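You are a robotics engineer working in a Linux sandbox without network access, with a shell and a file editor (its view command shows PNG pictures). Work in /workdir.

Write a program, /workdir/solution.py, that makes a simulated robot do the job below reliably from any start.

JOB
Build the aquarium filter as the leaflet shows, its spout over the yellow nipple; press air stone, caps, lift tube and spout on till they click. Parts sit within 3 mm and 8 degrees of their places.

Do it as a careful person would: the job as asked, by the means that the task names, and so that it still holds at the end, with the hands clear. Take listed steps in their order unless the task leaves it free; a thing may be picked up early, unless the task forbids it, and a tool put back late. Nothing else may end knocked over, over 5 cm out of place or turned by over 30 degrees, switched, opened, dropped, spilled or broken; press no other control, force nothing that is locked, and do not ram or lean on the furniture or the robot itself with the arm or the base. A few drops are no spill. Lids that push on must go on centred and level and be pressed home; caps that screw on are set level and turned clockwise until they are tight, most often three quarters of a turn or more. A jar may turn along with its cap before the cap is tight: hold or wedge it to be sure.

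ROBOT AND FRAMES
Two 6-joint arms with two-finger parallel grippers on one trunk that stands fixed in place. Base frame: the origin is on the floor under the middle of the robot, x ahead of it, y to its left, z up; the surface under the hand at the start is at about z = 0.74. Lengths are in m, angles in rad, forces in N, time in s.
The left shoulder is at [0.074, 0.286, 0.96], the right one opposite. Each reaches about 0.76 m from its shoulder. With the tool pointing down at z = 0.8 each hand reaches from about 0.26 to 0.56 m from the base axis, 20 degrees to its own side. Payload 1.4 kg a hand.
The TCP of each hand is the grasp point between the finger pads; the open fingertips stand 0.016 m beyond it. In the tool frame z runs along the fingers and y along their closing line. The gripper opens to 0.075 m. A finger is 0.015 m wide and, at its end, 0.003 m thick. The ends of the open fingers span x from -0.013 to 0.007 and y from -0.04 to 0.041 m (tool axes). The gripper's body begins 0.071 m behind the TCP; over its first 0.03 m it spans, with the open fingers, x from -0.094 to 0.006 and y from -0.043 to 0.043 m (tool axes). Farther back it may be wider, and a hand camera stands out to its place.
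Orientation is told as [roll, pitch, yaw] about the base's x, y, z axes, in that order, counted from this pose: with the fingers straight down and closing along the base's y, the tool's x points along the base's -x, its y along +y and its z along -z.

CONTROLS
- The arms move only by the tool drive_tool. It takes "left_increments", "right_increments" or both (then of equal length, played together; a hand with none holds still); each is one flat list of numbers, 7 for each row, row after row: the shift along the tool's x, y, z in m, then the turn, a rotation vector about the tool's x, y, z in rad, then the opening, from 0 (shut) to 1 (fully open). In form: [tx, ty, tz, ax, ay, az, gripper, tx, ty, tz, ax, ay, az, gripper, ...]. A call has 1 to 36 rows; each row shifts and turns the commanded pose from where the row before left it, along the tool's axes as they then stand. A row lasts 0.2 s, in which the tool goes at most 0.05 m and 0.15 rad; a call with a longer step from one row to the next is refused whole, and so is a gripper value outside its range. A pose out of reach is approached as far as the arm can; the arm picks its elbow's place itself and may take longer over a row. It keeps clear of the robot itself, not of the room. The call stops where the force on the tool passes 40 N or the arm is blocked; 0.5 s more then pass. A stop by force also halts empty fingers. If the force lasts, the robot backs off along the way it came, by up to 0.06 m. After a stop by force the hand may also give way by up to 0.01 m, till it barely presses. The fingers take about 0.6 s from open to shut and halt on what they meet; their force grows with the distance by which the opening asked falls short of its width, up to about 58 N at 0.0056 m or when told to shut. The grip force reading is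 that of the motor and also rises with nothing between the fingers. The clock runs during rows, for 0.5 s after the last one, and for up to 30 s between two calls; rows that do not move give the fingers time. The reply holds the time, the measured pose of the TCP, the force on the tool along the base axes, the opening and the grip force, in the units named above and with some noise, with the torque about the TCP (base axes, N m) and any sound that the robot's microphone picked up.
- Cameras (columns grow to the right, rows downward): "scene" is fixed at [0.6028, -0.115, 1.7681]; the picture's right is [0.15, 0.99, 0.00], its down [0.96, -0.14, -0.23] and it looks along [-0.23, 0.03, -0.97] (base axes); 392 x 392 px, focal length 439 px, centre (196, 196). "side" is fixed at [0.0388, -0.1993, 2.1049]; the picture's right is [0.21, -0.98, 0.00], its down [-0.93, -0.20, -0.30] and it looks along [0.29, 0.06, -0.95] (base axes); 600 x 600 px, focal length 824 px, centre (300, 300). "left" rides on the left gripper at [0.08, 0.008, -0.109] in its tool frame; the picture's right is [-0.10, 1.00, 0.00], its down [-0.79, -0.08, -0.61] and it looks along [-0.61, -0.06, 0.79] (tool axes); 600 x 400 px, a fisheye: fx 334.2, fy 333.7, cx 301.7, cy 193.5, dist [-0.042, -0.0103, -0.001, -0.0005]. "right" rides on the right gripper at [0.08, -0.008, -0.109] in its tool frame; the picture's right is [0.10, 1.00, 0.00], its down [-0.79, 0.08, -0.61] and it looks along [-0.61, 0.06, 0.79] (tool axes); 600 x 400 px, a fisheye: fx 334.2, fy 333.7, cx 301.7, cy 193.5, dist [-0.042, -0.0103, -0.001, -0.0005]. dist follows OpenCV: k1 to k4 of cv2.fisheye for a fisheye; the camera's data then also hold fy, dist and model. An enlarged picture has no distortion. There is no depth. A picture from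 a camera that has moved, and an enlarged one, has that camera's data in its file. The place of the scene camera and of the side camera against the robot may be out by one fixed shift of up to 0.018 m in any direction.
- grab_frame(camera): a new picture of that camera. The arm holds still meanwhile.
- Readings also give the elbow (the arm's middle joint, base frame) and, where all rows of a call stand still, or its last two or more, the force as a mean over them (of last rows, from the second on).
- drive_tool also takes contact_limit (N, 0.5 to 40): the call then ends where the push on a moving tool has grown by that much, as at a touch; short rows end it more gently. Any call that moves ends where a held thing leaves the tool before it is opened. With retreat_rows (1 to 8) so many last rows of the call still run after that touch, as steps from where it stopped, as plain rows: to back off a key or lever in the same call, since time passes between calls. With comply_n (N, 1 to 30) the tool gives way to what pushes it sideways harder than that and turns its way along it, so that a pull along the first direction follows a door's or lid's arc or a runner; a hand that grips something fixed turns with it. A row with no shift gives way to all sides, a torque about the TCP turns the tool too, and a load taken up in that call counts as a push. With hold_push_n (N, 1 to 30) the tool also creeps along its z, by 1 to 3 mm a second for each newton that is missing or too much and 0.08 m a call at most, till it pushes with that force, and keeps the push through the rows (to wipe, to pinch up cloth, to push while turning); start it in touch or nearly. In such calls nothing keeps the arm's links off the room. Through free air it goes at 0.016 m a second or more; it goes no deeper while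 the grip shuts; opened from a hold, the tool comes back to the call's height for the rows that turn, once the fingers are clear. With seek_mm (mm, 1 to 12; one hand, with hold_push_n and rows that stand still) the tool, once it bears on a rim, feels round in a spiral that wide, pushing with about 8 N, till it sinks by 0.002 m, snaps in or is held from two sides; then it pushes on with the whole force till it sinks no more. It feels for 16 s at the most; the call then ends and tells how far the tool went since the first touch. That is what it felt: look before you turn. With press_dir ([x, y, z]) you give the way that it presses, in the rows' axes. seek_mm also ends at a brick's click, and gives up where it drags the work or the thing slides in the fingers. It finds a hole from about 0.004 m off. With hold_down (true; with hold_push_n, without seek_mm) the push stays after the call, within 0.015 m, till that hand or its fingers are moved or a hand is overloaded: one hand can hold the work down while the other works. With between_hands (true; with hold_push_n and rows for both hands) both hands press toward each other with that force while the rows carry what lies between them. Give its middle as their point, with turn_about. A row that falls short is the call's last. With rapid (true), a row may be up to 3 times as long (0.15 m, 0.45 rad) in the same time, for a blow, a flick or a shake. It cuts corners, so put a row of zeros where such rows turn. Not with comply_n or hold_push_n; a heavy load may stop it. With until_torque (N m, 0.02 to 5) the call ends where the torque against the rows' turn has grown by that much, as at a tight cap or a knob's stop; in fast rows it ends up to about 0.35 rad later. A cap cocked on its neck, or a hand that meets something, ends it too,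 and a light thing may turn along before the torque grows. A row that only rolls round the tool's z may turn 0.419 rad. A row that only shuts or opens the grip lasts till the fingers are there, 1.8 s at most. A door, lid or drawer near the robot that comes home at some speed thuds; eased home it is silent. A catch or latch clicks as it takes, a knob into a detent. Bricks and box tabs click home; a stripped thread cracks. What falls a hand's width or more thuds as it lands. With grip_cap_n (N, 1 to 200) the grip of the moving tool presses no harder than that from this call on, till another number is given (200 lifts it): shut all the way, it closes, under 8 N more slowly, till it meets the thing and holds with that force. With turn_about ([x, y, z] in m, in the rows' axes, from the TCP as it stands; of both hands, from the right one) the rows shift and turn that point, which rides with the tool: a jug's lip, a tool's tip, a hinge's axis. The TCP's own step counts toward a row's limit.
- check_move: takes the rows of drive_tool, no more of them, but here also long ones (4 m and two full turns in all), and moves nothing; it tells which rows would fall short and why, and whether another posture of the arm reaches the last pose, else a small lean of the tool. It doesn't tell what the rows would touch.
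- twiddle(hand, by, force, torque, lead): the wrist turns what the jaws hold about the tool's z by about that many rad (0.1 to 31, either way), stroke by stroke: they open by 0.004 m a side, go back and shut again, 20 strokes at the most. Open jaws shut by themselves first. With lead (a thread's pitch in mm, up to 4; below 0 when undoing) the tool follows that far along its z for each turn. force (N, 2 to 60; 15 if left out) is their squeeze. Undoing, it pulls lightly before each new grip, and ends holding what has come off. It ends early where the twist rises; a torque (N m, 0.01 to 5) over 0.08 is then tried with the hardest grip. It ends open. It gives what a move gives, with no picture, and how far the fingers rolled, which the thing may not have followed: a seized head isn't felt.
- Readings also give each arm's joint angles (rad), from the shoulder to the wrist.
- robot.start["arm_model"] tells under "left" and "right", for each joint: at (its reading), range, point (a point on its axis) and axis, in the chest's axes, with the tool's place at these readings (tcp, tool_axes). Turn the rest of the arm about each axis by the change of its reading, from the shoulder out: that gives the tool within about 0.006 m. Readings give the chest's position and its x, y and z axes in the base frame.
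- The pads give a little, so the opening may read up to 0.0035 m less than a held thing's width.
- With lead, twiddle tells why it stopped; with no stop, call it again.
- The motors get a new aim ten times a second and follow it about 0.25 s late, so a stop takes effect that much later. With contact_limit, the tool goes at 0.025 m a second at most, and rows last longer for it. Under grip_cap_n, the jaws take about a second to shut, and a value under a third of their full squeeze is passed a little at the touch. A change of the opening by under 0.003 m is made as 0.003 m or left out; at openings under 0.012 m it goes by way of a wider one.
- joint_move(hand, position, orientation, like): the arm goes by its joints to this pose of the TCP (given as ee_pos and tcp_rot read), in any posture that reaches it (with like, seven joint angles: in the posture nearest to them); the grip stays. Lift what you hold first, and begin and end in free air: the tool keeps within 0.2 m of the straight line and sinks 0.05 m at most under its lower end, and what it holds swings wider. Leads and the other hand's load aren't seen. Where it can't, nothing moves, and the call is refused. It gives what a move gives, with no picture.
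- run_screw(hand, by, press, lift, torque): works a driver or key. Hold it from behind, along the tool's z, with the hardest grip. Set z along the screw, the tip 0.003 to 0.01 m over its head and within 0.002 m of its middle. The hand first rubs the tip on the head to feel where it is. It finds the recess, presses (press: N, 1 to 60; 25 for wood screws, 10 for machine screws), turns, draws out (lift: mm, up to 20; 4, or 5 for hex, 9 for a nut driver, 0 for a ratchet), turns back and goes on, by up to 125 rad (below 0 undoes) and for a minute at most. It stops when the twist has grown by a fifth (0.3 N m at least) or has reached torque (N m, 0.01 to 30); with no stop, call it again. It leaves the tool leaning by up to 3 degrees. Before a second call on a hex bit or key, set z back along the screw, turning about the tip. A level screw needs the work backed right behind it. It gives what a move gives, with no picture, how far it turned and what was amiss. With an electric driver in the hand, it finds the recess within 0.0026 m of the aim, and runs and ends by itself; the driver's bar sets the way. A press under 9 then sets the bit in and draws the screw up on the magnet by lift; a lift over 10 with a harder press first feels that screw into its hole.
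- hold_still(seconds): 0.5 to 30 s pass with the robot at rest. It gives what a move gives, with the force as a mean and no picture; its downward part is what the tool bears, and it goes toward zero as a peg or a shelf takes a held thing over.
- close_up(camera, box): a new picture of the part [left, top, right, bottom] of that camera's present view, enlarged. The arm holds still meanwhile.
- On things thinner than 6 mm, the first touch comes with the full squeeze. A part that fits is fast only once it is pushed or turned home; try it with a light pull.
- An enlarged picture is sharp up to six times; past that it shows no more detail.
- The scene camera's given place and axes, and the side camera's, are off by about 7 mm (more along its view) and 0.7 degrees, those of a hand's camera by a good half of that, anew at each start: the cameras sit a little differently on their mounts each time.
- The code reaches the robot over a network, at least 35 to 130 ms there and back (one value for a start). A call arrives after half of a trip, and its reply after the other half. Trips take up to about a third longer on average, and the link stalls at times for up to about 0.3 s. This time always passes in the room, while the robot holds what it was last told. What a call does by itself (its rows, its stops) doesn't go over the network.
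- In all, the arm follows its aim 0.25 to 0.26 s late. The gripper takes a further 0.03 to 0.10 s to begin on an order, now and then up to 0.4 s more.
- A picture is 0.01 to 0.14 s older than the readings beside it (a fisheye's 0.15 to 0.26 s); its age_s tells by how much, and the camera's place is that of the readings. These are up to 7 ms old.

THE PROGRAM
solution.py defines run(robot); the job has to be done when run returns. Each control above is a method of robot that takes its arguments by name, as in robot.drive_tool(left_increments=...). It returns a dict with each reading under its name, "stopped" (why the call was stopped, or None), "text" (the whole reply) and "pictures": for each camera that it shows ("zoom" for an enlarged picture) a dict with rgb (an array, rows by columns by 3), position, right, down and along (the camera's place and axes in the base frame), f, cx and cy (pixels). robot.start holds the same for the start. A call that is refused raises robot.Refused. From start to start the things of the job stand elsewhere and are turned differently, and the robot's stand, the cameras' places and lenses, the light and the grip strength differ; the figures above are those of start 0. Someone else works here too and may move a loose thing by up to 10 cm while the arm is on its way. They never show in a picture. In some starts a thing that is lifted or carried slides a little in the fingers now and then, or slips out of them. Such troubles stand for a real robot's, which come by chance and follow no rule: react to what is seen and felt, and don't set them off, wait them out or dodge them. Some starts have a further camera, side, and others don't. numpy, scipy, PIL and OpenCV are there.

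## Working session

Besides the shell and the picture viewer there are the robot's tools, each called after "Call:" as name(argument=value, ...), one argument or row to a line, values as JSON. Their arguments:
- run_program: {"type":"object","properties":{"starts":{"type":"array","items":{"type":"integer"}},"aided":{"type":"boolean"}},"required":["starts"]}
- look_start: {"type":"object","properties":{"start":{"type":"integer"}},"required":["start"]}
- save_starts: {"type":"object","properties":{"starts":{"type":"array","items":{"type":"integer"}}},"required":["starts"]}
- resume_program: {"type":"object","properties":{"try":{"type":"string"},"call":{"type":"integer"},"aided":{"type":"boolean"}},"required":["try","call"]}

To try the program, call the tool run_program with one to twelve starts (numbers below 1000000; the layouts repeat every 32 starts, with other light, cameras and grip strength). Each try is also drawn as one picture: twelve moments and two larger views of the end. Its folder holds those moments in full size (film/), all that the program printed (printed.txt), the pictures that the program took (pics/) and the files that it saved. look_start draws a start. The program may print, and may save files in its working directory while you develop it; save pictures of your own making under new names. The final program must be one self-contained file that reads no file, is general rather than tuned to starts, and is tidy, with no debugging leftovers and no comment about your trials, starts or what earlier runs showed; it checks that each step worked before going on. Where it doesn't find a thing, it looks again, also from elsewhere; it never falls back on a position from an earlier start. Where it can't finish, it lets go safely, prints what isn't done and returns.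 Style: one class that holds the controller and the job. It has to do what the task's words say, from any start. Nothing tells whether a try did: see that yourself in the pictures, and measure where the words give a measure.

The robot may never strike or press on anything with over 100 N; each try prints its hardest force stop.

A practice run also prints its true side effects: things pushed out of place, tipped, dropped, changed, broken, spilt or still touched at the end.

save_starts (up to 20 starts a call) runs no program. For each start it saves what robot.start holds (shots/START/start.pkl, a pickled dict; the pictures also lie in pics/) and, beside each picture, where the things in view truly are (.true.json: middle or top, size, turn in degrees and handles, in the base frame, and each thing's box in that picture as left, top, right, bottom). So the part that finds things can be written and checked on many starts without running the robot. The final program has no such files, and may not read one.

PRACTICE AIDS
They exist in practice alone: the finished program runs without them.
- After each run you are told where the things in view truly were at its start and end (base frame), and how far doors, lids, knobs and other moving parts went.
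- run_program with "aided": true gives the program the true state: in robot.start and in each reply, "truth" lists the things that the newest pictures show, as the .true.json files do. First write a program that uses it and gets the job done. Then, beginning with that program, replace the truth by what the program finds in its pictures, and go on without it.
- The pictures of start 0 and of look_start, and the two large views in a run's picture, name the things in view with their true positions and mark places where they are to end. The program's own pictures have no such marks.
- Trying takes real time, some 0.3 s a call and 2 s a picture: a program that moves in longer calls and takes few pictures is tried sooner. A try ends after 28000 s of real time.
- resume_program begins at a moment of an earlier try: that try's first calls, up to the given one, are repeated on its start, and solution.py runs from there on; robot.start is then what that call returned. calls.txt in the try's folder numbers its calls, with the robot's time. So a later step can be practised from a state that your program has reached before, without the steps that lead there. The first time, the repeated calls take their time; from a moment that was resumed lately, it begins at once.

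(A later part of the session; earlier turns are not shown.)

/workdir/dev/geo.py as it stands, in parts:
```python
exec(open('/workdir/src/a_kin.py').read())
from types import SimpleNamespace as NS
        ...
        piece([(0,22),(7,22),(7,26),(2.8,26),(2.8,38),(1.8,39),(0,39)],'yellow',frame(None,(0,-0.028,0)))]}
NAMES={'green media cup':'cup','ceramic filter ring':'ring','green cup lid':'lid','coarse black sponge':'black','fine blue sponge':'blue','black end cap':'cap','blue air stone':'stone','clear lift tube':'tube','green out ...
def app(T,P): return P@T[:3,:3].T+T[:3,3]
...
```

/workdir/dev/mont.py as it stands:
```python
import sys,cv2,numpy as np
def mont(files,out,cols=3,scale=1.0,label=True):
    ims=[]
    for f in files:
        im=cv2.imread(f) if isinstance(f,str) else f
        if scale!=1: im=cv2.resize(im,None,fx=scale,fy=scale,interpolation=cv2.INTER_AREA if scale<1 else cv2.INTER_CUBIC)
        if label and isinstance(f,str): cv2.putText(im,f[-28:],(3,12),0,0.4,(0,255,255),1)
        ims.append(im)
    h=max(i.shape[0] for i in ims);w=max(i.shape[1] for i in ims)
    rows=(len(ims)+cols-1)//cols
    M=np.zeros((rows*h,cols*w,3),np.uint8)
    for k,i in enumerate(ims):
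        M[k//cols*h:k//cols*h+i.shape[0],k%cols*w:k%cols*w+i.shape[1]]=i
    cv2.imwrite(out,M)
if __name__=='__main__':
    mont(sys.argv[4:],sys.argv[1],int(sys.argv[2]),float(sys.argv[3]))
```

```bash
cd /workdir; cat runs/008_start0/log.txt
```

```text
dither [ 0.4  0.2 -1. ] [ 0.2  1.8  1.3 -3.7 -0.7  2.5]
dither [-0.1 -0.2 -1.1] [-0.2  2.7 -0.4 -0.1  1.7  3. ]
dither [-1.6 -0.1 -0.9] [-0.9 -0.5  3.2  2.6  0.3  0.2]
dither [-0.4  0.4 -2. ] [ 0.6  3.1  2.4 -2.   0.2  0.6]
dither [ 0.8  0.5 -1.4] [ 1.3  4.6 -1.9 -2.2  0.9  3.4]
dither [-1.3 -0.7 -2.6] [-2.9  3.8  3.2 -0.3 -1.8  1.6]
dither2 [-0.5  1.1 -1. ] [ 1.9  0.4  2.8 -0.6  1.1  6.2]
dither2 [-1.1  0.2 -0.8] [-0.6 -0.4  3.   1.3 -2.7 -4.1]
dither2 [-0.   0.9 -2.5] [ 0.5  3.   4.7 -5.6 -3.5  1.8]
dither2 [ 0.5 -0.2 -1. ] [-0.2  5.  -4.6  1.9  0.3  1.5]
dither2 [-2.3  1.3 -2.5] [ 1.  -0.1  8.3  0.5 -1.3  1.3]
dither2 [-1.4  0.5 -1.4] [ 0.1  1.7  1.4  3.8 -0.8 -0.8]
dither3 [-1.6 -0.3 -3.5] [-1.3  3.6  6.6 -2.9  0.5  1. ]
dither3 [-2.   0.  -2.7] [-1.1  0.1  9.3 -2.9 -0.6 -1.2]
dither3 [-0.3  0.4 -2. ] [ 0.5  4.1  0.5 -0.4 -0.9 -0.5]
dither3 [-0.  -0.3 -1.4] [-0.9  5.9 -4.9  3.9 -0.9 -1.7]
dither3 [-1.6  0.3 -4.2] [-0.5  7.8  2.1  2.  -1.6 -1.6]
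dither3 [-0.2 -0.3 -1.8] [-0.8  2.3  3.2 -4.   0.2  1.1]
cart 0.78 [473.5 250.3 786. ] [-0.1, -1.5, 1.4] [0.06, 0.02, 0.05] [ 0.5 12.   6.  -4.2  5.8  1. ] None
cart 0.77 [473.9 250.1 776.8] [0.0, -1.0, 1.0] [0.07, 0.01, 0.04] [ 0.8 13.2  7.5 -6.3  5.7  1. ] None
cart 0.76 [473.9 250.2 766.2] [-0.6, -0.5, 1.9] [0.06, 0.03, 0.02] [-0.1 12.3  6.6 -5.   4.   0.9] None
cart 0.75 [473.3 249.9 756.2] [0.0, -0.7, 1.7] [-0.01, 0.08, 0.05] [ 1.2 13.9  3.8 -4.8  5.5  2.1] None
cart 0.74 [473.4 249.7 755.9] [-5.3, 0.7, 8.1] [-0.03, -0.03, 0.04] [  1.7  38.3   7.8 -32.7   5.4   1.1] None
cart 0.73 [473.2 249.5 755.2] [-4.7, 1.2, 13.5] [-0.01, 0.1, 0.0] [  2.4  63.   10.  -60.3   5.9   2. ] None
cart 0.72 [473.3 250.  754.6] [-9.1, 0.7, 18.8] [0.01, 0.06, 0.03] [  1.1  88.4  10.9 -86.4   5.6   1.1] None
cart 0.71 [473.5 250.3 753.8] [-12.1, 0.5, 25.4] [0.04, 0.08, 0.12] [   0.5  111.1   15.8 -117.6    5.8    1. ] None
cart 0.7 [473.6 250.3 753.2] [-12.1, 1.8, 31.6] [0.0, 0.08, 0.06] [   0.5  133.4   23.8 -154.8    5.8    1. ] None
time: 72.9
left_ee_pos: [0.4736, 0.2503, 0.7532]
left_tcp_rot: [0.004, -0.304, 0.002]
left_contact_force: [-12.1, 1.8, 31.6]
left_ft_torque: [0.0, 0.08, 0.06]
left_gripper_width: 0.0
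left_finger_force: 40.4
left_joint angles: [0.124, 0.721, 0.0, 1.789, 0.33, 1.613, 0.119]
left_elbow: [0.2528, 0.2759, 1.1578]
right_ee_pos: [0.2747, -0.2783, 0.9705]
right_tcp_rot: [0.007, 0.018, 0.0]
right_contact_force: [0.5, -0.2, 0.1]
right_ft_torque: [-0.02, 0.0, -0.03]
right_gripper_width: 0.0749
right_finger_force: 0.2
right_joint angles: [0.08, -0.031, 0.0, 1.897, 1.292, 1.562, 0.079]
right_elbow: [0.072, -0.2989, 1.224]
left joints allow a turn about the tool's z of: [2.269, -1.92]
chest position: [-0.0004, -0.0001, 0.9602]
chest axes: [[1.0, 0.0, 0.0007], [0.0, 1.0, 0.0002], [-0.0007, -0.0002, 1.0]]
5 time: 77.8
left_ee_pos: [0.4732, 0.2502, 0.756]
left_tcp_rot: [0.002, -0.314, 0.002]
left_contact_force: [-0.1, 0.0, 6.1]
left_mean force: [-0.06, -0.51, 4.14]
left_still pressing with: 5
left_ft_torque: [0.01, 0.02, 0.08]
left_gripper_width: 0.0
left_finger_force: 40.3
left_joint angles: [0.124, 0.705, 0.0, 1.806, 0.318, 1.611, 0.119]
left_elbow: [0.2499, 0.2761, 1.1609]
right_ee_pos: [0.2747, -0.2783, 0.9705]
right_tcp_rot: [0.007, 0.018, 0.0]
right_contact_force: [-0.4, -0.1, -0.8]
right_mean force: [0.07, 0.09, 0.04]
right_ft_torque: [0.03, -0.01, -0.04]
right_gripper_width: 0.0749
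right_finger_force: 0.1
right_joint angles: [0.08, -0.031, 0.0, 1.897, 1.292, 1.562, 0.079]
right_elbow: [0.072, -0.2989, 1.224]
left joints allow a turn about the tool's z of: [2.269, -1.92]
chest position: [-0.0002, -0.0, 0.9599]
chest axes: [[1.0, 0.0, 0.0001], [0.0, 1.0, 0.0], [-0.0001, 0.0, 1.0]]
15 time: 79.4
left_ee_pos: [0.4732, 0.2504, 0.755]
left_tcp_rot: [0.002, -0.314, 0.002]
left_contact_force: [-4.6, -0.2, 14.7]
left_mean force: [-3.74, 0.03, 12.52]
left_still pressing with: 15
left_ft_torque: [0.0, 0.0, 0.04]
left_gripper_width: 0.0
left_finger_force: 39.7
left_joint angles: [0.124, 0.709, 0.0, 1.806, 0.314, 1.611, 0.119]
left_elbow: [0.25, 0.2759, 1.1599]
right_ee_pos: [0.2747, -0.2783, 0.9705]
right_tcp_rot: [0.007, 0.018, 0.0]
right_contact_force: [0.4, 0.3, -0.2]
right_mean force: [0.06, -0.04, 0.03]
right_ft_torque: [0.02, 0.01, 0.04]
right_gripper_width: 0.0749
right_finger_force: 0.0
right_joint angles: [0.08, -0.031, 0.0, 1.897, 1.292, 1.562, 0.079]
right_elbow: [0.072, -0.2989, 1.224]
left joints allow a turn about the tool's z of: [2.269, -1.92]
chest position: [-0.0004, -0.0001, 0.9599]
chest axes: [[1.0, 0.0, 0.0003], [0.0, 1.0, 0.0001], [-0.0003, -0.0001, 1.0]]
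25 time: 81.0
left_ee_pos: [0.4734, 0.2502, 0.754]
left_tcp_rot: [0.002, -0.314, 0.002]
left_contact_force: [-11.3, 0.7, 24.6]
left_mean force: [-9.64, 0.79, 22.05]
left_still pressing with: 25
left_ft_torque: [-0.04, 0.05, 0.09]
left_gripper_width: 0.0
left_finger_force: 40.2
left_joint angles: [0.124, 0.712, 0.0, 1.806, 0.312, 1.611, 0.119]
left_elbow: [0.2512, 0.276, 1.1601]
right_ee_pos: [0.2747, -0.2783, 0.9705]
right_tcp_rot: [0.007, 0.018, 0.0]
right_contact_force: [0.3, -0.2, -0.4]
right_mean force: [0.19, 0.06, -0.03]
right_ft_torque: [-0.06, 0.02, 0.01]
right_gripper_width: 0.0749
right_finger_force: 0.1
right_joint angles: [0.08, -0.031, 0.0, 1.897, 1.292, 1.562, 0.079]
right_elbow: [0.072, -0.2989, 1.224]
left joints allow a turn about the tool's z of: [2.269, -1.92]
chest position: [-0.0006, -0.0002, 0.9599]
chest axes: [[1.0, 0.0, 0.0006], [0.0, 1.0, 0.0002], [-0.0006, -0.0002, 1.0]]
cart 0.78 [602.7 331.2 786.7] [0.1, 0.8, 0.9] [-0.01, 0.05, 0.05] [-0.8  9.6  8.5 -9.   4.6  4.2] None
cart 0.77 [603.8 331.3 777. ] [-0.3, -0.4, 2.1] [0.0, 0.07, 0.02] [ -0.9   7.8  13.4 -11.5   4.6   4.1] None
cart 0.76 [603.8 331.1 766.9] [-0.1, -0.2, 2.5] [0.02, 0.07, 0.04] [-0.5  8.3 11.8 -9.9  4.5  4.2] None
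cart 0.75 [604.5 331.  757.7] [0.9, 0.6, 1.7] [0.0, 0.08, 0.06] [-0.3  9.6 11.6 -8.2  4.4  4.2] None
cart 0.74 [604.5 331.  755.6] [-1.6, -0.4, 5.3] [-0.02, 0.1, -0.02] [ -0.3  30.1   9.8 -26.1   4.4   4.2] None
cart 0.73 [604.5 331.2 754.8] [-8.1, -0.2, 10.8] [0.03, 0.04, 0.07] [ -0.6  54.2   7.3 -47.3   4.5   4.2] None
cart 0.72 [604.4 331.5 754. ] [-11.4, -0.7, 16.5] [-0.05, 0.18, 0.01] [ -1.8  78.9   3.6 -68.5   2.6   4.1] None
cart 0.71 [604.5 331.3 753.3] [-17.2, -1.5, 21.1] [0.02, 0.16, 0.0] [ -1.7 104.   -1.  -88.8   1.5   4.2] None
cart 0.7 [605.2 330.8 752.4] [-23.9, -1.3, 28.1] [-0.03, 0.11, -0.01] [  -1.9  128.    -4.4 -108.8   -2.4    4.1] None
time: 93.4
left_ee_pos: [0.6052, 0.3308, 0.7524]
left_tcp_rot: [-0.005, -0.716, 0.005]
left_contact_force: [-23.9, -1.3, 28.1]
left_ft_torque: [-0.03, 0.11, -0.01]
left_gripper_width: 0.0
left_finger_force: 39.7
left_joint angles: [-0.066, 0.904, 0.0, 1.597, -0.073, 1.527, -0.045]
left_elbow: [0.2871, 0.3149, 1.1229]
right_ee_pos: [0.2747, -0.2783, 0.9705]
right_tcp_rot: [0.007, 0.018, 0.0]
right_contact_force: [-0.3, -0.2, 0.9]
right_ft_torque: [-0.03, 0.0, 0.0]
right_gripper_width: 0.0749
right_finger_force: 0.0
right_joint angles: [0.08, -0.031, 0.0, 1.897, 1.292, 1.562, 0.079]
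right_elbow: [0.072, -0.2989, 1.224]
left joints allow a turn about the tool's z of: [1.92, -2.094]
chest position: [-0.0009, -0.0001, 0.9598]
chest axes: [[1.0, 0.0, 0.001], [0.0, 1.0, 0.0003], [-0.001, -0.0003, 1.0]]
5 time: 98.3
left_ee_pos: [0.6015, 0.3307, 0.756]
left_tcp_rot: [-0.005, -0.71, 0.005]
left_contact_force: [-1.8, -0.3, 3.8]
left_mean force: [-1.06, -0.06, 3.2]
left_still pressing with: 5
left_ft_torque: [-0.07, 0.1, 0.01]
left_gripper_width: 0.0
left_finger_force: 39.7
left_joint angles: [-0.066, 0.885, 0.0, 1.613, -0.066, 1.527, -0.045]
left_elbow: [0.284, 0.3151, 1.1269]
right_ee_pos: [0.2747, -0.2783, 0.9705]
right_tcp_rot: [0.007, 0.018, 0.0]
right_contact_force: [0.2, 0.7, -0.9]
right_mean force: [0.06, -0.15, -0.01]
right_ft_torque: [0.0, -0.01, -0.01]
right_gripper_width: 0.0749
right_finger_force: 0.1
right_joint angles: [0.08, -0.031, 0.0, 1.897, 1.292, 1.562, 0.079]
right_elbow: [0.072, -0.2989, 1.224]
left joints allow a turn about the tool's z of: [1.92, -2.094]
chest position: [-0.0001, -0.0001, 0.9599]
chest axes: [[1.0, 0.0, 0.0001], [0.0, 1.0, 0.0], [-0.0001, 0.0, 1.0]]
15 time: 99.9
left_ee_pos: [0.6016, 0.331, 0.7542]
left_tcp_rot: [-0.003, -0.71, 0.005]
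left_contact_force: [-11.1, 0.1, 14.3]
left_mean force: [-9.22, -0.28, 11.46]
left_still pressing with: 15
left_ft_torque: [-0.03, 0.1, 0.0]
left_gripper_width: 0.0
left_finger_force: 39.8
left_joint angles: [-0.066, 0.89, 0.0, 1.614, -0.072, 1.527, -0.047]
left_elbow: [0.2849, 0.3149, 1.1259]
right_ee_pos: [0.2747, -0.2783, 0.9705]
right_tcp_rot: [0.007, 0.018, 0.0]
right_contact_force: [-0.3, -0.6, 0.0]
right_mean force: [0.18, -0.35, 0.01]
right_ft_torque: [-0.03, 0.01, 0.01]
right_gripper_width: 0.0749
right_finger_force: 0.1
right_joint angles: [0.08, -0.031, 0.0, 1.897, 1.292, 1.562, 0.079]
right_elbow: [0.072, -0.2989, 1.224]
left joints allow a turn about the tool's z of: [1.92, -2.094]
chest position: [-0.0004, -0.0002, 0.9599]
chest axes: [[1.0, 0.0, 0.0005], [0.0, 1.0, 0.0001], [-0.0005, -0.0001, 1.0]]
25 time: 101.5
left_ee_pos: [0.6026, 0.3311, 0.7531]
left_tcp_rot: [-0.005, -0.712, 0.007]
left_contact_force: [-23.7, -2.2, 25.1]
left_mean force: [-20.59, -1.37, 22.21]
left_still pressing with: 25
left_ft_torque: [-0.01, 0.07, 0.04]
left_gripper_width: 0.0
left_finger_force: 39.4
left_joint angles: [-0.068, 0.895, 0.0, 1.609, -0.075, 1.525, -0.047]
left_elbow: [0.286, 0.315, 1.1249]
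right_ee_pos: [0.2747, -0.2782, 0.9705]
right_tcp_rot: [0.007, 0.018, 0.0]
right_contact_force: [0.4, -1.3, 0.1]
right_mean force: [-0.03, 0.17, -0.02]
right_ft_torque: [-0.01, 0.0, -0.01]
right_gripper_width: 0.0749
right_finger_force: 0.0
right_joint angles: [0.08, -0.031, 0.0, 1.897, 1.292, 1.562, 0.079]
right_elbow: [0.072, -0.2989, 1.224]
left joints allow a turn about the tool's z of: [1.92, -2.094]
chest position: [-0.0007, 0.0, 0.96]
chest axes: [[1.0, 0.0, 0.0009], [0.0, 1.0, 0.0003], [-0.0009, -0.0003, 1.0]]
```

```bash
cd /workdir; cat src/exp1.py | head -30; ls shots/0 shots/0/pics; python3 - <<'EOF'
import pickle,cv2,sys
sys.path.insert(0,'dev')
from mont import mont
ims=[]
for s in range(32):
    st=pickle.load(open(f'shots/{s}/start.pkl','rb'))
    im=st['pictures']['scene']['rgb'][...,::-1].copy();cv2.putText(im,str(s),(5,25),0,.9,(0,255,255),2);ims.append(im)
mont(ims,'/tmp/m.png',8,0.6)
EOF
```

```text
def run(robot):
    log=[]
    rng=np.random.default_rng(1)
    b=np.array([t for t in robot.start['truth'] if 'base' in t['name']][0]['centre'])
    def jm(h,T):
        try: return robot.joint_move(hand=h,position=[float(v) for v in T[:3,3]],orientation=rpy(T))
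        except robot.Refused as e: print('ref',e)
    park={h:fk(h,np.array([SIDE[h]*0.9,-0.1,1.85,1.39,0,0])) for h in SIDE}
    for h in SIDE: jm(h,park[h])
    for h in SIDE:
        n=0
        while n<26:
            p=np.array([rng.uniform(0.28,0.5),b[1]+SIDE[h]*rng.uniform(-0.05,0.25),rng.uniform(0.95,1.0) if n<16 else rng.uniform(0.87,0.9)])
            if n>=16: p[0]=rng.uniform(0.26,b[0]-0.15)
            az=np.arctan2(b[1]-p[1],b[0]+0.15-p[0])+rng.uniform(-0.8,0.8)
            T=frame(rz(az)@ry(-rng.uniform(-0.1,0.8))@rx(rng.uniform(-0.3,0.3))@DOWN,p)
            if ik(h,T) is None: continue
            if n==16: jm(h,frame(DOWN,[0.28,b[1]+SIDE[h]*0.15,0.97]))
            r=jm(h,T)
            if r is None: continue
            r=robot.hold_still(seconds=0.5)
            pic=robot.grab_frame(camera=h)['pictures'][h]
            log.append((h,T,r,pic)); n+=1
        jm(h,frame(DOWN,[0.28,b[1]+SIDE[h]*0.15,0.97]))
        jm(h,park[h])
    pickle.dump((robot.start,log),open('log.pkl','wb'))
shots/0:
pics
start.pkl

shots/0/pics:
000_left.json
000_left.png
000_left.true.json
000_right.json
000_right.png
000_right.true.json
000_scene.json
000_scene.png
000_scene.true.json
000_side.json
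000_side.png
000_side.true.json
```

View /tmp/m.png

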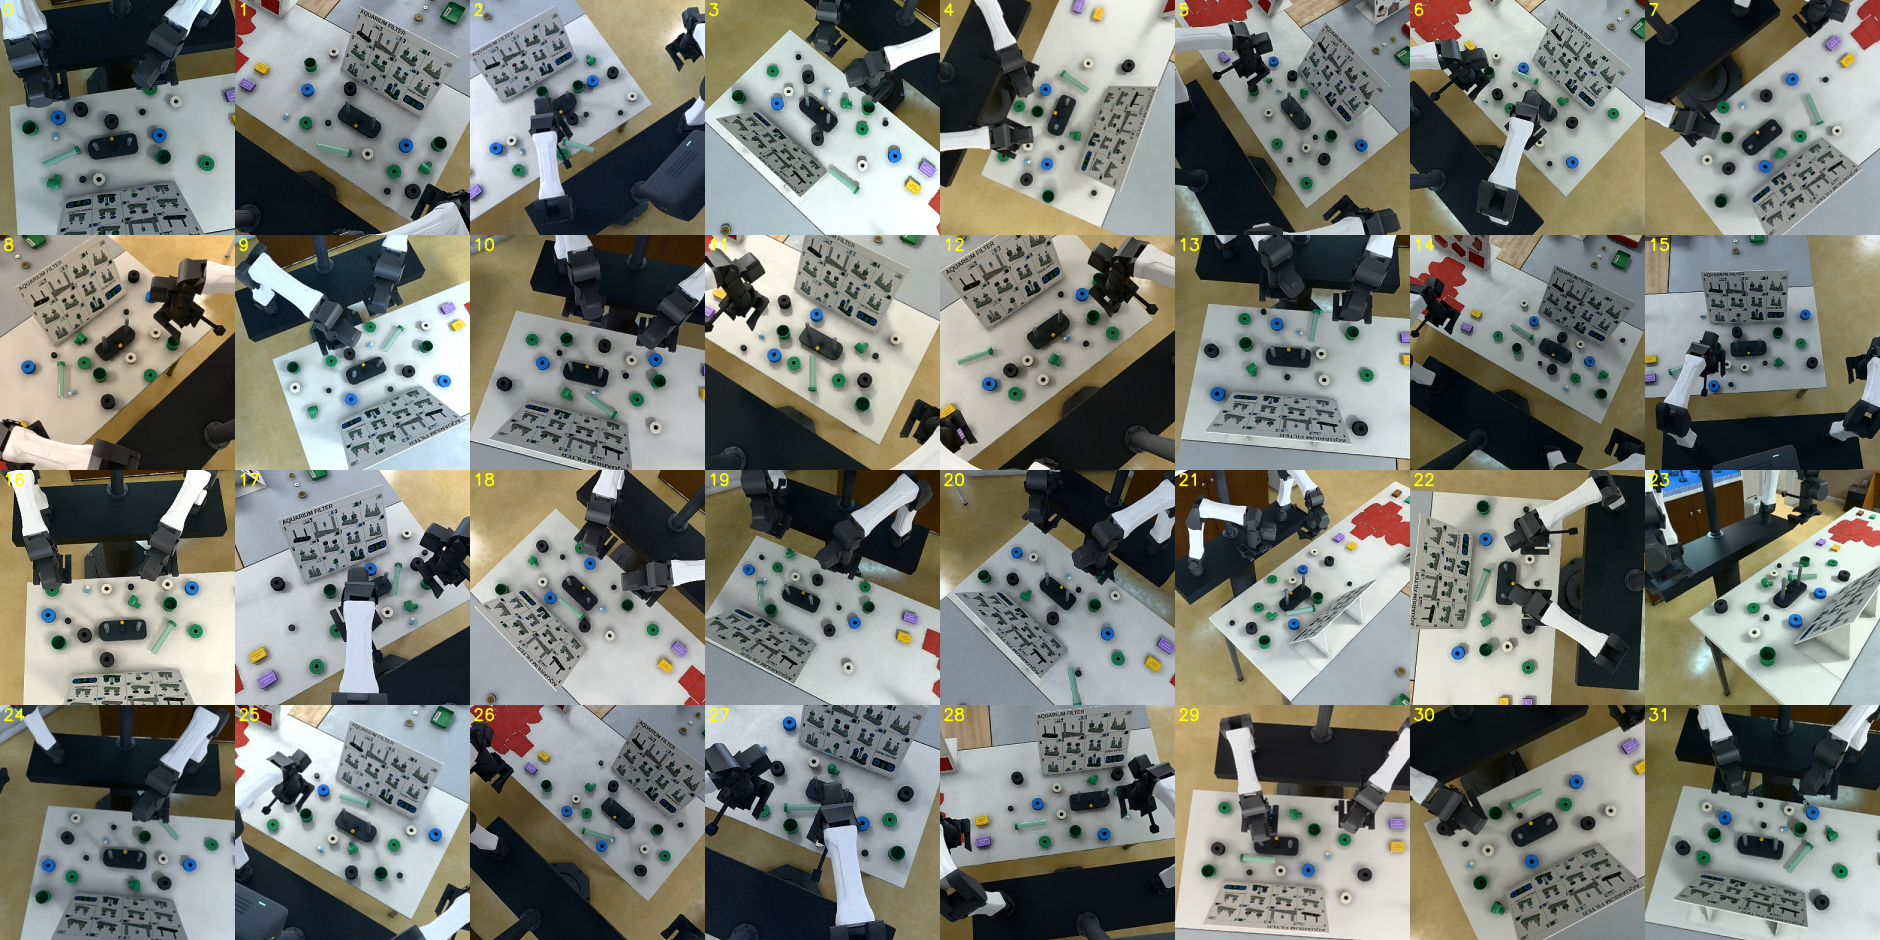

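```bash
cd /workdir; mkdir -p old; cp src/* old/; sed -i 's#/workdir/src/a_kin.py#/workdir/old/a_kin.py#' dev/*.py; rm src/*
cat > src/10_poses.py <<'EOF'
"""Builds the aquarium filter of the leaflet with the two-armed robot.

The parts are found by colour and outline, and measured by fitting their shapes to the edges in
the pictures. All measurements go into one least-squares estimate, which also learns the errors
of the arms and the cameras. Each part is then gripped in a way that suits both its resting place
and its seat, measured in the hand, set on, pressed home where it has to click, and checked.

Poses are 4 x 4 matrices and twists are (shift, rotation vector), in metres and radians.
"""
import itertools
from types import SimpleNamespace as Record

import cv2
import numpy as np
from scipy.linalg import cho_factor, cho_solve
from scipy.ndimage import gaussian_filter1d
from scipy.spatial import ConvexHull

MM = 0.001
TABLE = 0.74
UP = np.array([0.0, 0.0, 1.0])
FINGERS_DOWN = np.diag([-1.0, 1.0, -1.0])
norm = np.linalg.norm


# ---------------------------------------------------------------- poses

def rx(angle):
    c, s = np.cos(angle), np.sin(angle)
    return np.array([[1, 0, 0], [0, c, -s], [0, s, c]])


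def ry(angle):
    c, s = np.cos(angle), np.sin(angle)
    return np.array([[c, 0, s], [0, 1, 0], [-s, 0, c]])


def rz(angle):
    c, s = np.cos(angle), np.sin(angle)
    return np.array([[c, -s, 0], [s, c, 0], [0, 0, 1]])


def frame(turn, place=(0, 0, 0)):
    pose = np.eye(4)
    pose[:3, :3] = turn
    pose[:3, 3] = place
    return pose


def shift(x, y, z):
    return frame(np.eye(3), (x, y, z))


def raised(pose, height):
    return shift(0, 0, height) @ pose


def inverse(pose):
    return frame(pose[:3, :3].T, -pose[:3, 3] @ pose[:3, :3])


def moved(pose, points):
    return points @ pose[:3, :3].T + pose[:3, 3]


def skew(v):
    return np.array([[0, -v[2], v[1]], [v[2], 0, -v[0]], [-v[1], v[0], 0]])


def twist(x):
    return frame(cv2.Rodrigues(np.array(x[3:], float))[0], x[:3])


def untwist(pose):
    axis = np.array([pose[2, 1] - pose[1, 2], pose[0, 2] - pose[2, 0], pose[1, 0] - pose[0, 1]])
    size = norm(axis) + 1e-12
    angle = np.arctan2(size, pose[0, 0] + pose[1, 1] + pose[2, 2] - 1)
    return np.concatenate([pose[:3, 3], axis * angle / size])


def adjoint(pose):
    """Takes a twist in the pose's own axes to the same motion in the outer axes."""
    matrix = np.zeros((6, 6))
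    matrix[:3, :3] = matrix[3:, 3:] = pose[:3, :3]
    matrix[:3, 3:] = skew(pose[:3, 3]) @ pose[:3, :3]
    return matrix


def wrapped(angle):
    return (angle + np.pi) % (2 * np.pi) - np.pi


EOF
cat > src/20_arm.py <<'EOF'
# ---------------------------------------------------------------- the arms

SIDE = {'left': 1.0, 'right': -1.0}
OTHER = {'left': 'right', 'right': 'left'}
ROOT = {hand: np.array([0.06, 0.3 * side, 0.96]) for hand, side in SIDE.items()}
SHOULDER, UPPER_ARM, WRIST = 0.02, 0.264, 0.074
FOREARM = np.array([-0.06, 0.0, 0.245])
PALM_TO_TCP = np.array([0.044, 0.0, 0.1663])
JOINT_LOW = np.array([-2.0, -1.536, 0.4, -1.536, -1.4, -2.059])
JOINT_HIGH = np.array([2.0, 2.059, 3.05, 1.536, 1.4, 2.059])
STIFFNESS = np.array([80.0, 80.0, 80.0, 10.0, 10.0, 10.0])
FRICTION_LAG = np.array([0.004, 0.012, 0.010, 0.006, 0.006, 0.005])

# The errors of an arm, with their expected sizes: its mount (6), the joints' offsets (6), their
# sag per N m (6), their play (6) and the mount of the hand's camera (6).
ARM_SPREAD = np.array([0.012] * 3 + [0.015] * 3 + [0.04] * 6 + [0.006] * 6 + [0.002] * 6
                      + [0.003] * 3 + [0.006] * 3)
CAMERA_SPREAD = np.array([0.015] * 3 + [0.012] * 3)


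def chain(hand, q):
    """The tool's pose at these joint angles, each joint's axis and a point on it."""
    yaw = rz(q[0])
    pitch = yaw @ ry(q[1] + q[2] + q[3])
    turn = pitch @ rx(q[4]) @ rz(q[5])
    shoulder = ROOT[hand] + SHOULDER * yaw[:, 0]
    elbow = shoulder + UPPER_ARM * (yaw @ ry(q[1]))[:, 2]
    wrist = elbow + yaw @ ry(q[1] + q[2]) @ FOREARM
    palm = wrist + WRIST * pitch[:, 2]
    axes = np.array([UP, yaw[:, 1], yaw[:, 1], yaw[:, 1], pitch[:, 0], turn[:, 2]])
    points = np.array([ROOT[hand], shoulder, elbow, wrist, palm, palm])
    return frame(turn, palm + turn @ PALM_TO_TCP), axes, points


def forward(hand, q):
    return chain(hand, q)[0]


def backward(hand, tool):
    """Joint angles for a tool pose; the arm is stretched toward one that is too far."""
    palm = tool[:3, 3] - tool[:3, :3] @ PALM_TO_TCP - ROOT[hand]
    yaw = np.arctan2(palm[1], palm[0])
    turn = rz(-yaw) @ tool[:3, :3]
    pitch = np.arctan2(turn[0, 2], turn[2, 2]) % (2 * np.pi)
    out = np.hypot(palm[0], palm[1]) - SHOULDER - WRIST * np.sin(pitch)
    up = palm[2] - WRIST * np.cos(pitch)
    a, b = UPPER_ARM, np.hypot(FOREARM[0], FOREARM[2])
    bend = np.arccos(max(-1, min(1, (out * out + up * up - a * a - b * b) / (2 * a * b))))
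    lift = np.arctan2(out, up) - np.arctan2(b * np.sin(bend), a + b * np.cos(bend))
    elbow = bend - np.arctan2(FOREARM[0], FOREARM[2])
    lean = np.arctan2(-turn[1, 2], np.hypot(turn[1, 0], turn[1, 1]))
    roll = np.arctan2(turn[1, 0], turn[1, 1])
    return np.array([yaw, lift, elbow, pitch - lift - elbow, lean, roll])


def joint_room(q):
    return min((q - JOINT_LOW).min(), (JOINT_HIGH - q).min())


def point_jacobian(hand, q, point):
    _, axes, points = chain(hand, q)
    return np.cross(axes, point - points).T


def read_joints(reply, hand):
    """The six joint angles of a reply, sharpened by its finer reading of the TCP."""
    a, sign = reply[hand + '_joint angles'], -SIDE[hand]
    q = np.array([sign * a[0], a[1], a[3], a[4], sign * (a[5] - np.pi / 2), sign * a[6]])
    tcp = forward(hand, q)[:3, 3]
    slope = point_jacobian(hand, q, tcp)
    miss = np.array(reply[hand + '_ee_pos']) - tcp
    return q + slope.T @ np.linalg.solve(slope @ slope.T + 0.01 * np.eye(3), miss)


def weight_torques(hand, q):
    """Roughly what each joint bears of the arm's own weight."""
    tool, axes, points = chain(hand, q)
    middles = (points + np.vstack([points[1:], tool[:3, 3] - 0.036 * tool[:3, 0]])) / 2
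    weights = np.array([[0.0], [12.7], [8.8], [4.4], [3.9], [5.9]])
    beyond = np.triu(np.ones((6, 6)))
    moments = beyond @ (weights * middles) - beyond @ weights * points
    return axes[:, 1] * moments[:, 0] - axes[:, 0] * moments[:, 1]


def gripper_corners(opening):
    """The hand as convex pieces, each by its corners in the tool frame."""
    finger = ([(6.5, 16, 2.5), (-5, 16, 2.5), (6.5, -12, 8.5), (-30, -12, 8.5)],
              [(6.5, -12, 8.5), (-30, -12, 8.5), (-55, -36, 17), (6.5, -52, 23), (6.5, -68, 23),
               (-55, -68, 23), (-55, -52, 23)],
              [(-55, -36, 17), (-92, -52, 23), (-92, -68, 23), (-55, -68, 23), (-55, -52, 23)])
    pieces = [[(x, side * (opening / MM / 2 + y), z) for x, z, thick in part for y in (0, thick)]
              for part in finger for side in (1, -1)]
    boxes = (((-94, 7), (-45, 45), (-92, -62)), ((-76, -12), (-32, 32), (-200, -90)),
             ((-15, 76), (-12, 12), (-129, -113)), ((72, 103), (-23, 23), (-135, -103)))
    pieces += [list(itertools.product(*box)) for box in boxes]
    return [np.array(corners) * MM for corners in pieces]


def hull_planes(corners):
    return np.unique(ConvexHull(corners).equations.round(6), axis=0)


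def hull_distance(planes, points):
    return (points @ planes[:, :3].T + planes[:, 3]).max(1)


def hull_hides(planes, points, eye):
    """Which of the points a convex body hides from the eye."""
    a = points @ planes[:, :3].T + planes[:, 3]
    b = planes[:, :3] @ eye + planes[:, 3]
    t = a / (a - b + 1e-15)
    enter = np.where((a > 0) & (b <= 0), t, 0).max(1)
    leave = np.where((a <= 0) & (b > 0), t, 1).min(1)
    return ~((a > 0) & (b > 0)).any(1) & (enter < leave)


EOF
cat > src/30_parts.py <<'EOF'
# ---------------------------------------------------------------- the parts

GREEN, BLUE, BLACK, YELLOW, CREAM, SKY, WHITE, CLEAR, GREY = range(9)
POST_SPACING, POST_TOP, PLATE_TOP = 60 * MM, 139 * MM, 21.3 * MM


def lathe(colour, profile, pose=np.eye(4), core=(0, 0)):
    """A turned body from its (radius, height) profile in mm; a core spreads it into a slab."""
    return Record(colour=colour, profile=np.array(profile) * MM, pose=pose,
                  core=np.array(core) * MM)


def bead(colour, radius, height):
    return lathe(colour, [(10.6, 0), (radius - 2, 0), (radius, 2), (radius, height - 2),
                          (radius - 2, height), (10.6, height), (8.6, height - 2), (8.6, 2)])


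def post(side):
    return lathe(GREY, [(0, 21.3), (8, 21.3), (8, 134.3), (5.2, 139), (0, 139)],
                 shift(0, side * POST_SPACING, 0))


# Each part stands as it is built in, with its origin at its foot; nipple and nozzle point to -x.
SHAPES = {
    'base': [lathe(BLACK, [(0, 0), (24, 0), (25, 1), (25, 20.3), (24, 21.3), (0, 21.3)],
                   core=(15, 70)),
             post(1), post(-1),
             lathe(BLACK, [(0, 21.3), (10.5, 21.3), (10.5, 31.9), (9.1, 33.3), (2.1, 33.3),
                           (2.1, 42.4), (0, 42.4)]),
             lathe(YELLOW, [(0, 21.3), (7, 21.3), (7, 25.3), (3, 25.3), (3, 36), (1.8, 37.2),
                            (0, 37.2)], shift(-30 * MM, 0, 0))],
    'air stone': [lathe(WHITE, [(3.3, 0), (7, 0), (7, 10.5), (2.3, 10.5), (2.3, 1)]),
                  lathe(SKY, [(0, 10.5), (7.1, 10.5), (7.1, 26.7), (5.3, 28.5), (0, 28.5)])],
    'cup': [lathe(GREEN, [(8.6, 0), (28, 0), (28, 35.5), (25, 35.5), (25, 4), (8.6, 4)])],
    'ring': [bead(CREAM, 23, 25)],
    'lid': [lathe(GREEN, [(8.6, 0), (24, 0), (24, 6), (28, 6), (28, 13.5), (8.6, 13.5)])],
    'black sponge': [bead(BLACK, 28, 35)],
    'blue sponge': [bead(BLUE, 28, 25)],
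    'cap': [lathe(BLACK, [(8.3, 0), (13.2, 0), (13.2, 11.2), (11, 16.7), (0, 16.7), (0, 13),
                          (8.3, 13)])],
    'lift tube': [lathe(GREEN, [(12.3, 0), (16.8, 0), (16.8, 11.8), (10.8, 11.8), (10.8, 1.5)]),
                  lathe(CLEAR, [(11.5, 11.8), (12.5, 11.8), (12.5, 145), (11.5, 145)])],
    'spout': [lathe(GREEN, [(14.4, 0), (16.2, 0), (16.2, 34.2), (10.8, 42), (0, 42), (0, 14),
                            (12.9, 14), (12.9, 1.5)]),
              lathe(GREEN, [(8, 10), (10.4, 10), (10.4, 35.8), (8, 35.8)],
                    frame(ry(-np.pi / 2), (0, 0, 26 * MM)))],
}


def round_about(body, radius, step):
    """Directions round a lathe body, about a step apart, and the centre that each starts from."""
    count = int(min(max(2 * np.pi * radius / step, 8), 120))
    angles = (np.arange(count) + 0.5) * 2 * np.pi / count
    ways = np.column_stack([np.cos(angles), np.sin(angles)])
    centres = np.sign(ways) * body.core
    if body.core.any():
        for way in np.array([(1, 0), (-1, 0), (0, 1), (0, -1)]):
            along = way[::-1] * body.core
            spread = np.linspace(-1, 1, int(min(max(2 * norm(along) / step, 2), 60)))[:, None]
            ways = np.vstack([ways, way + 0 * spread])
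            centres = np.vstack([centres, way * body.core + spread * along])
    return ways, centres


def surface(shape, step):
    """Points all over a shape."""
    points = []
    for body in shape:
        for a, b in zip(body.profile, np.roll(body.profile, -1, 0)):
            for radius, z in np.linspace(a, b, int(norm(b - a) / step) + 1, endpoint=False):
                ways, centres = round_about(body, radius, step)
                ring = np.column_stack([centres + radius * ways, np.full(len(ways), z)])
                points.append(moved(body.pose, ring))
    return np.vstack(points)


def lathe_hides(body, points, eye):
    """Which of the points a lathe body hides from the eye, all in the body's frame."""
    ray = eye - points
    if body.core.any():
        high = np.append(body.core + 0.85 * body.profile[:, 0].max(), body.profile[:, 1].max() - MM)
        a, b = (high * (-1, -1, 0) - points) / ray, (high - points) / ray
        return np.maximum(np.minimum(a, b).max(1), 0) < np.maximum(a, b).min(1)
    radius, z = body.profile.T
    grow, rise = (np.roll(body.profile, -1, 0) - body.profile).T
    climb = np.where(abs(ray[:, 2:]) < 1e-7, 1e-7, ray[:, 2:])
    t0, t1 = (z - points[:, 2:]) / climb, np.where(abs(rise) < 1e-6, 1e-6, rise) / climb
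    x0, y0 = points[:, :1] + t0 * ray[:, :1], points[:, 1:2] + t0 * ray[:, 1:2]
    x1, y1 = t1 * ray[:, :1], t1 * ray[:, 1:2]
    a = x1 * x1 + y1 * y1 - grow * grow + 1e-18
    b = x0 * x1 + y0 * y1 - radius * grow
    square = b * b - a * (x0 * x0 + y0 * y0 - radius * radius)
    root = np.sqrt(np.maximum(square, 0))
    hit = np.zeros(square.shape, bool)
    for s in ((-b - root) / a, (-b + root) / a):
        hit |= (square > 0) & (abs(s - 0.5) <= 0.5) & (abs(t0 + s * t1 - 0.5) < 0.5)
    return hit.any(1)


def shape_hides(shape, pose, points, eye):
    hidden = np.zeros(len(points), bool)
    for body in shape:
        back = inverse(pose @ body.pose)
        local, origin = moved(back, points), moved(back, eye)
        low, high = body.profile.min(0), body.profile.max(0)
        middle = (low[1] + high[1]) / 2 * UP - origin
        ahead = (local - origin) @ middle / norm(local - origin, axis=1)
        size = np.hypot(high[0] + norm(body.core), (high[1] - low[1]) / 2)
        near = ~hidden & (middle @ middle - ahead ** 2 < size ** 2)
        if near.any():
            hidden[near] = lathe_hides(body, local[near], origin)
    return hidden


EDGE_POINT = np.dtype([('at', float, 3), ('along', float, 3), ('out', float, 3),
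                       ('outline', bool), ('colour', int)])


def edge_points(body, centres, ways, radius, z, along, normal, outline):
    edges = np.zeros(len(ways), EDGE_POINT)
    edges['at'][:, :2], edges['at'][:, 2] = centres + radius * ways, z
    edges['out'][:, :2], edges['out'][:, 2] = normal[0] * ways, normal[1]
    edges['along'], edges['outline'], edges['colour'] = along, outline, body.colour
    return edges


def lathe_edges(body, eye, step):
    """The rims and the flanks of a lathe body that face the eye."""
    eye = moved(inverse(body.pose), eye)
    sides = np.roll(body.profile, -1, 0) - body.profile
    normals = sides[:, ::-1] * (1, -1) / norm(sides, axis=1)[:, None]
    found = []
    for i, (radius, z) in enumerate(body.profile):
        before, after = normals[i - 1], normals[i]
        if radius > 0:
            ways, centres = round_about(body, radius, step)
            outward = ((eye[:2] - centres) * ways).sum(1) - radius
            first, second = (n[0] * outward + n[1] * (eye[2] - z) > 0 for n in (before, after))
            keep = first | second if sides[i - 1] @ after > 0 else first & second
            along = ways[keep] @ np.array([[0, 1, 0], [-1, 0, 0]])
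            found.append(edge_points(body, centres[keep], ways[keep], radius, z, along,
                                     (before + after) / norm(before + after),
                                     (first != second)[keep]))
        count = int(min(norm(sides[i]) / step + 0.6, 50))
        if after[0] > 0.1 and count and not body.core.any():
            graze = (radius - after[1] / after[0] * (eye[2] - z)) / (norm(eye[:2]) + 1e-9)
            line = body.profile[i] + np.outer((np.arange(count) + 0.5) / count, sides[i])
            for sign in (1, -1) if abs(graze) < 1 else ():
                way = rz(np.arctan2(eye[1], eye[0]) + sign * np.arccos(graze))[:2, 0]
                found.append(edge_points(body, 0, np.tile(way, (count, 1)), line[:, :1], line[:, 1],
                                         np.append(-after[1] * way, after[0]), after, True))
    return moved_edges(body.pose, np.concatenate(found, dtype=EDGE_POINT))


def moved_edges(pose, edges):
    edges = edges.copy()
    edges['at'] = moved(pose, edges['at'])
    for field in ('along', 'out'):
        edges[field] = edges[field] @ pose[:3, :3].T
    return edges


def shape_edges(shape, eye, step):
    """The edges of a shape that it does not hide itself, in its own frame."""
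    edges = np.concatenate([lathe_edges(body, eye, step) for body in shape], dtype=EDGE_POINT)
    return edges[~shape_hides(shape, np.eye(4), edges['at'] + 0.2 * MM * edges['out'], eye)]


EOF
cat > dev/lib.py <<'EOF'
import glob,pickle,sys,time,json,os
for _f in sorted(glob.glob('/workdir/src/[1-9]*.py')): pass
_src=''.join(open(_f).read() for _f in sorted(glob.glob('/workdir/src/[1-9]*.py')))
open('/tmp/all.py','w').write(_src)
exec(compile(_src,'/tmp/all.py','exec'))
sys.path.append('/workdir/dev')
from mont import mont
np.set_printoptions(precision=3,suppress=True,linewidth=190)
exec(open('/workdir/dev/aids.py').read())
EOF
python3 - <<'EOF'
import pickle
for s in range(32):
    st=pickle.load(open(f'/workdir/shots/{s}/start.pkl','rb'))
    import json,glob
    T={}
    for f in glob.glob(f'/workdir/shots/{s}/pics/*.true.json'):
        j=json.load(open(f))
        if s==0 and 'scene' in f: print(str(j)[:600])
        for t in (j if isinstance(j,list) else j['things']): T[t['name'],tuple(t['centre'])]=t
    if s<32: print(s,len(T),[(t['name'][-5:],t['yaw'],t['tilt'],t['centre'][2]) for t in T.values() if t['name'][-4:] in('tone','tube','pout')])
EOF
```

```text
{'time_s': 0.0, 'things': [{'name': 'green media cup', 'centre': [0.549, 0.071, 0.758], 'size': [0.056, 0.056, 0.036], 'yaw': -92.0, 'tilt': 0, 'foot_top_z': [0.74, 0.776], 'box': [258, 249, 285, 275]}, {'name': 'ceramic filter ring', 'centre': [0.341, 0.164, 0.752], 'size': [0.046, 0.046, 0.025], 'yaw': 55.0, 'tilt': 0, 'foot_top_z': [0.74, 0.765], 'box': [282, 160, 303, 180]}, {'name': 'green cup lid', 'centre': [0.599, 0.232, 0.747], 'size': [0.056, 0.056, 0.014], 'yaw': -97.0, 'tilt': 0, 'foot_top_z': [0.74, 0.754], 'box': [332, 260, 358, 285]}, {'name': 'coarse black sponge', 'centre': [0
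0 16 [('stone', 0.0, 90, 0.747), (' tube', -75.0, 92, 0.755), ('spout', 158.0, 90, 0.755)]
1 16 [('stone', 6.0, 90, 0.747), (' tube', 109.0, 92, 0.755), ('spout', -3.0, 90, 0.755)]
2 16 [('stone', 140.0, 90, 0.747), (' tube', -139.0, 93, 0.754), ('spout', 13.0, 90, 0.755)]
3 16 [('stone', 141.0, 90, 0.747), (' tube', -86.0, 92, 0.755), ('spout', 115.0, 90, 0.755)]
4 16 [('stone', 12.0, 90, 0.747), (' tube', -12.0, 92, 0.755), ('spout', -161.0, 90, 0.755)]
5 16 [('stone', -21.0, 90, 0.747), (' tube', 88.0, 92, 0.755), ('spout', -126.0, 90, 0.755)]
6 16 [('stone', 110.0, 90, 0.747), (' tube', 109.0, 92, 0.755), ('spout', -15.0, 90, 0.755)]
7 16 [('stone', -43.0, 90, 0.747), (' tube', 164.0, 92, 0.755), ('spout', -72.0, 90, 0.755)]
8 16 [('stone', 71.0, 90, 0.747), (' tube', 142.0, 92, 0.755), ('spout', 95.0, 90, 0.755)]
9 16 [('stone', 94.0, 90, 0.747), (' tube', -60.0, 92, 0.755), ('spout', -8.0, 90, 0.755)]
10 16 [('stone', -81.0, 90, 0.747), (' tube', -112.0, 92, 0.755), ('spout', 67.0, 90, 0.755)]
11 16 [('stone', 86.0, 90, 0.747), (' tube', 32.0, 92, 0.755), ('spout', -16.0, 90, 0.755)]
12 16 [('stone', 77.0, 90, 0.747), (' tube', 73.0, 92, 0.755), ('spout', -161.0, 90, 0.755)]
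13 16 [('stone', 87.0, 90, 0.747), (' tube', -7.0, 92, 0.755), ('spout', 39.0, 90, 0.755)]
14 16 [('stone', -10.0, 90, 0.747), (' tube', 86.0, 92, 0.755), ('spout', 171.0, 90, 0.755)]
15 16 [('stone', -55.0, 90, 0.747), (' tube', -72.0, 92, 0.755), ('spout', 131.0, 90, 0.755)]
16 16 [('stone', 158.0, 90, 0.747), (' tube', -38.0, 92, 0.755), ('spout', 55.0, 90, 0.755)]
17 16 [('stone', -52.0, 90, 0.747), (' tube', 141.0, 92, 0.755), ('spout', -104.0, 90, 0.755)]
18 16 [('stone', -51.0, 90, 0.747), (' tube', -86.0, 92, 0.755), ('spout', 100.0, 90, 0.755)]
19 16 [('stone', 115.0, 90, 0.747), (' tube', -75.0, 92, 0.755), ('spout', -134.0, 90, 0.755)]
20 16 [('stone', 86.0, 90, 0.747), (' tube', -44.0, 92, 0.755), ('spout', -162.0, 90, 0.755)]
21 16 [('stone', -130.0, 90, 0.747), (' tube', -123.0, 92, 0.755), ('spout', 87.0, 90, 0.755)]
22 16 [('stone', 131.0, 90, 0.747), (' tube', 74.0, 92, 0.755), ('spout', -57.0, 90, 0.755)]
23 16 [('stone', -176.0, 90, 0.747), (' tube', 50.0, 92, 0.755), ('spout', 57.0, 90, 0.755)]
24 16 [('stone', -30.0, 90, 0.747), (' tube', 43.0, 92, 0.755), ('spout', -88.0, 90, 0.755)]
25 16 [('stone', 70.0, 90, 0.747), (' tube', 102.0, 92, 0.755), ('spout', 57.0, 90, 0.755)]
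26 16 [('stone', -107.0, 90, 0.747), (' tube', 21.0, 92, 0.755), ('spout', -8.0, 90, 0.755)]
27 16 [('stone', 145.0, 90, 0.747), (' tube', 17.0, 92, 0.755), ('spout', -19.0, 0, 0.761)]
28 16 [('stone', 179.0, 90, 0.747), (' tube', -88.0, 92, 0.755), ('spout', -37.0, 90, 0.755)]
29 16 [('stone', -175.0, 90, 0.747), (' tube', 89.0, 92, 0.755), ('spout', 103.0, 90, 0.755)]
30 16 [('stone', 120.0, 90, 0.747), (' tube', 91.0, 92, 0.755), ('spout', 35.0, 90, 0.755)]
31 16 [('stone', -62.0, 90, 0.747), (' tube', -31.0, 92, 0.755), ('spout', -144.0, 90, 0.755)]
```

```bash
cd /workdir; python3 - <<'EOF'
import pickle,cv2,sys,numpy as np
sys.path.insert(0,'dev')
from mont import mont
ims=[]
for s in range(0,32,1):
    st=pickle.load(open(f'shots/{s}/start.pkl','rb'))
    h='left' if st['left_ee_pos'][1]<-st['right_ee_pos'][1] else 'right'
    im=st['pictures'][h]['rgb'][:300,:,::-1].copy();cv2.putText(im,str(s),(5,25),0,.9,(0,255,255),2);ims.append(im)
st,log=pickle.load(open('runs/005_start21/log.pkl','rb'))
ims=ims[:16]+[l[3]['rgb'][:300,:,::-1].copy() for l in log[::7]]
mont(ims,'/tmp/m.png',4,0.75)
EOF
```

```text
(no output)
```

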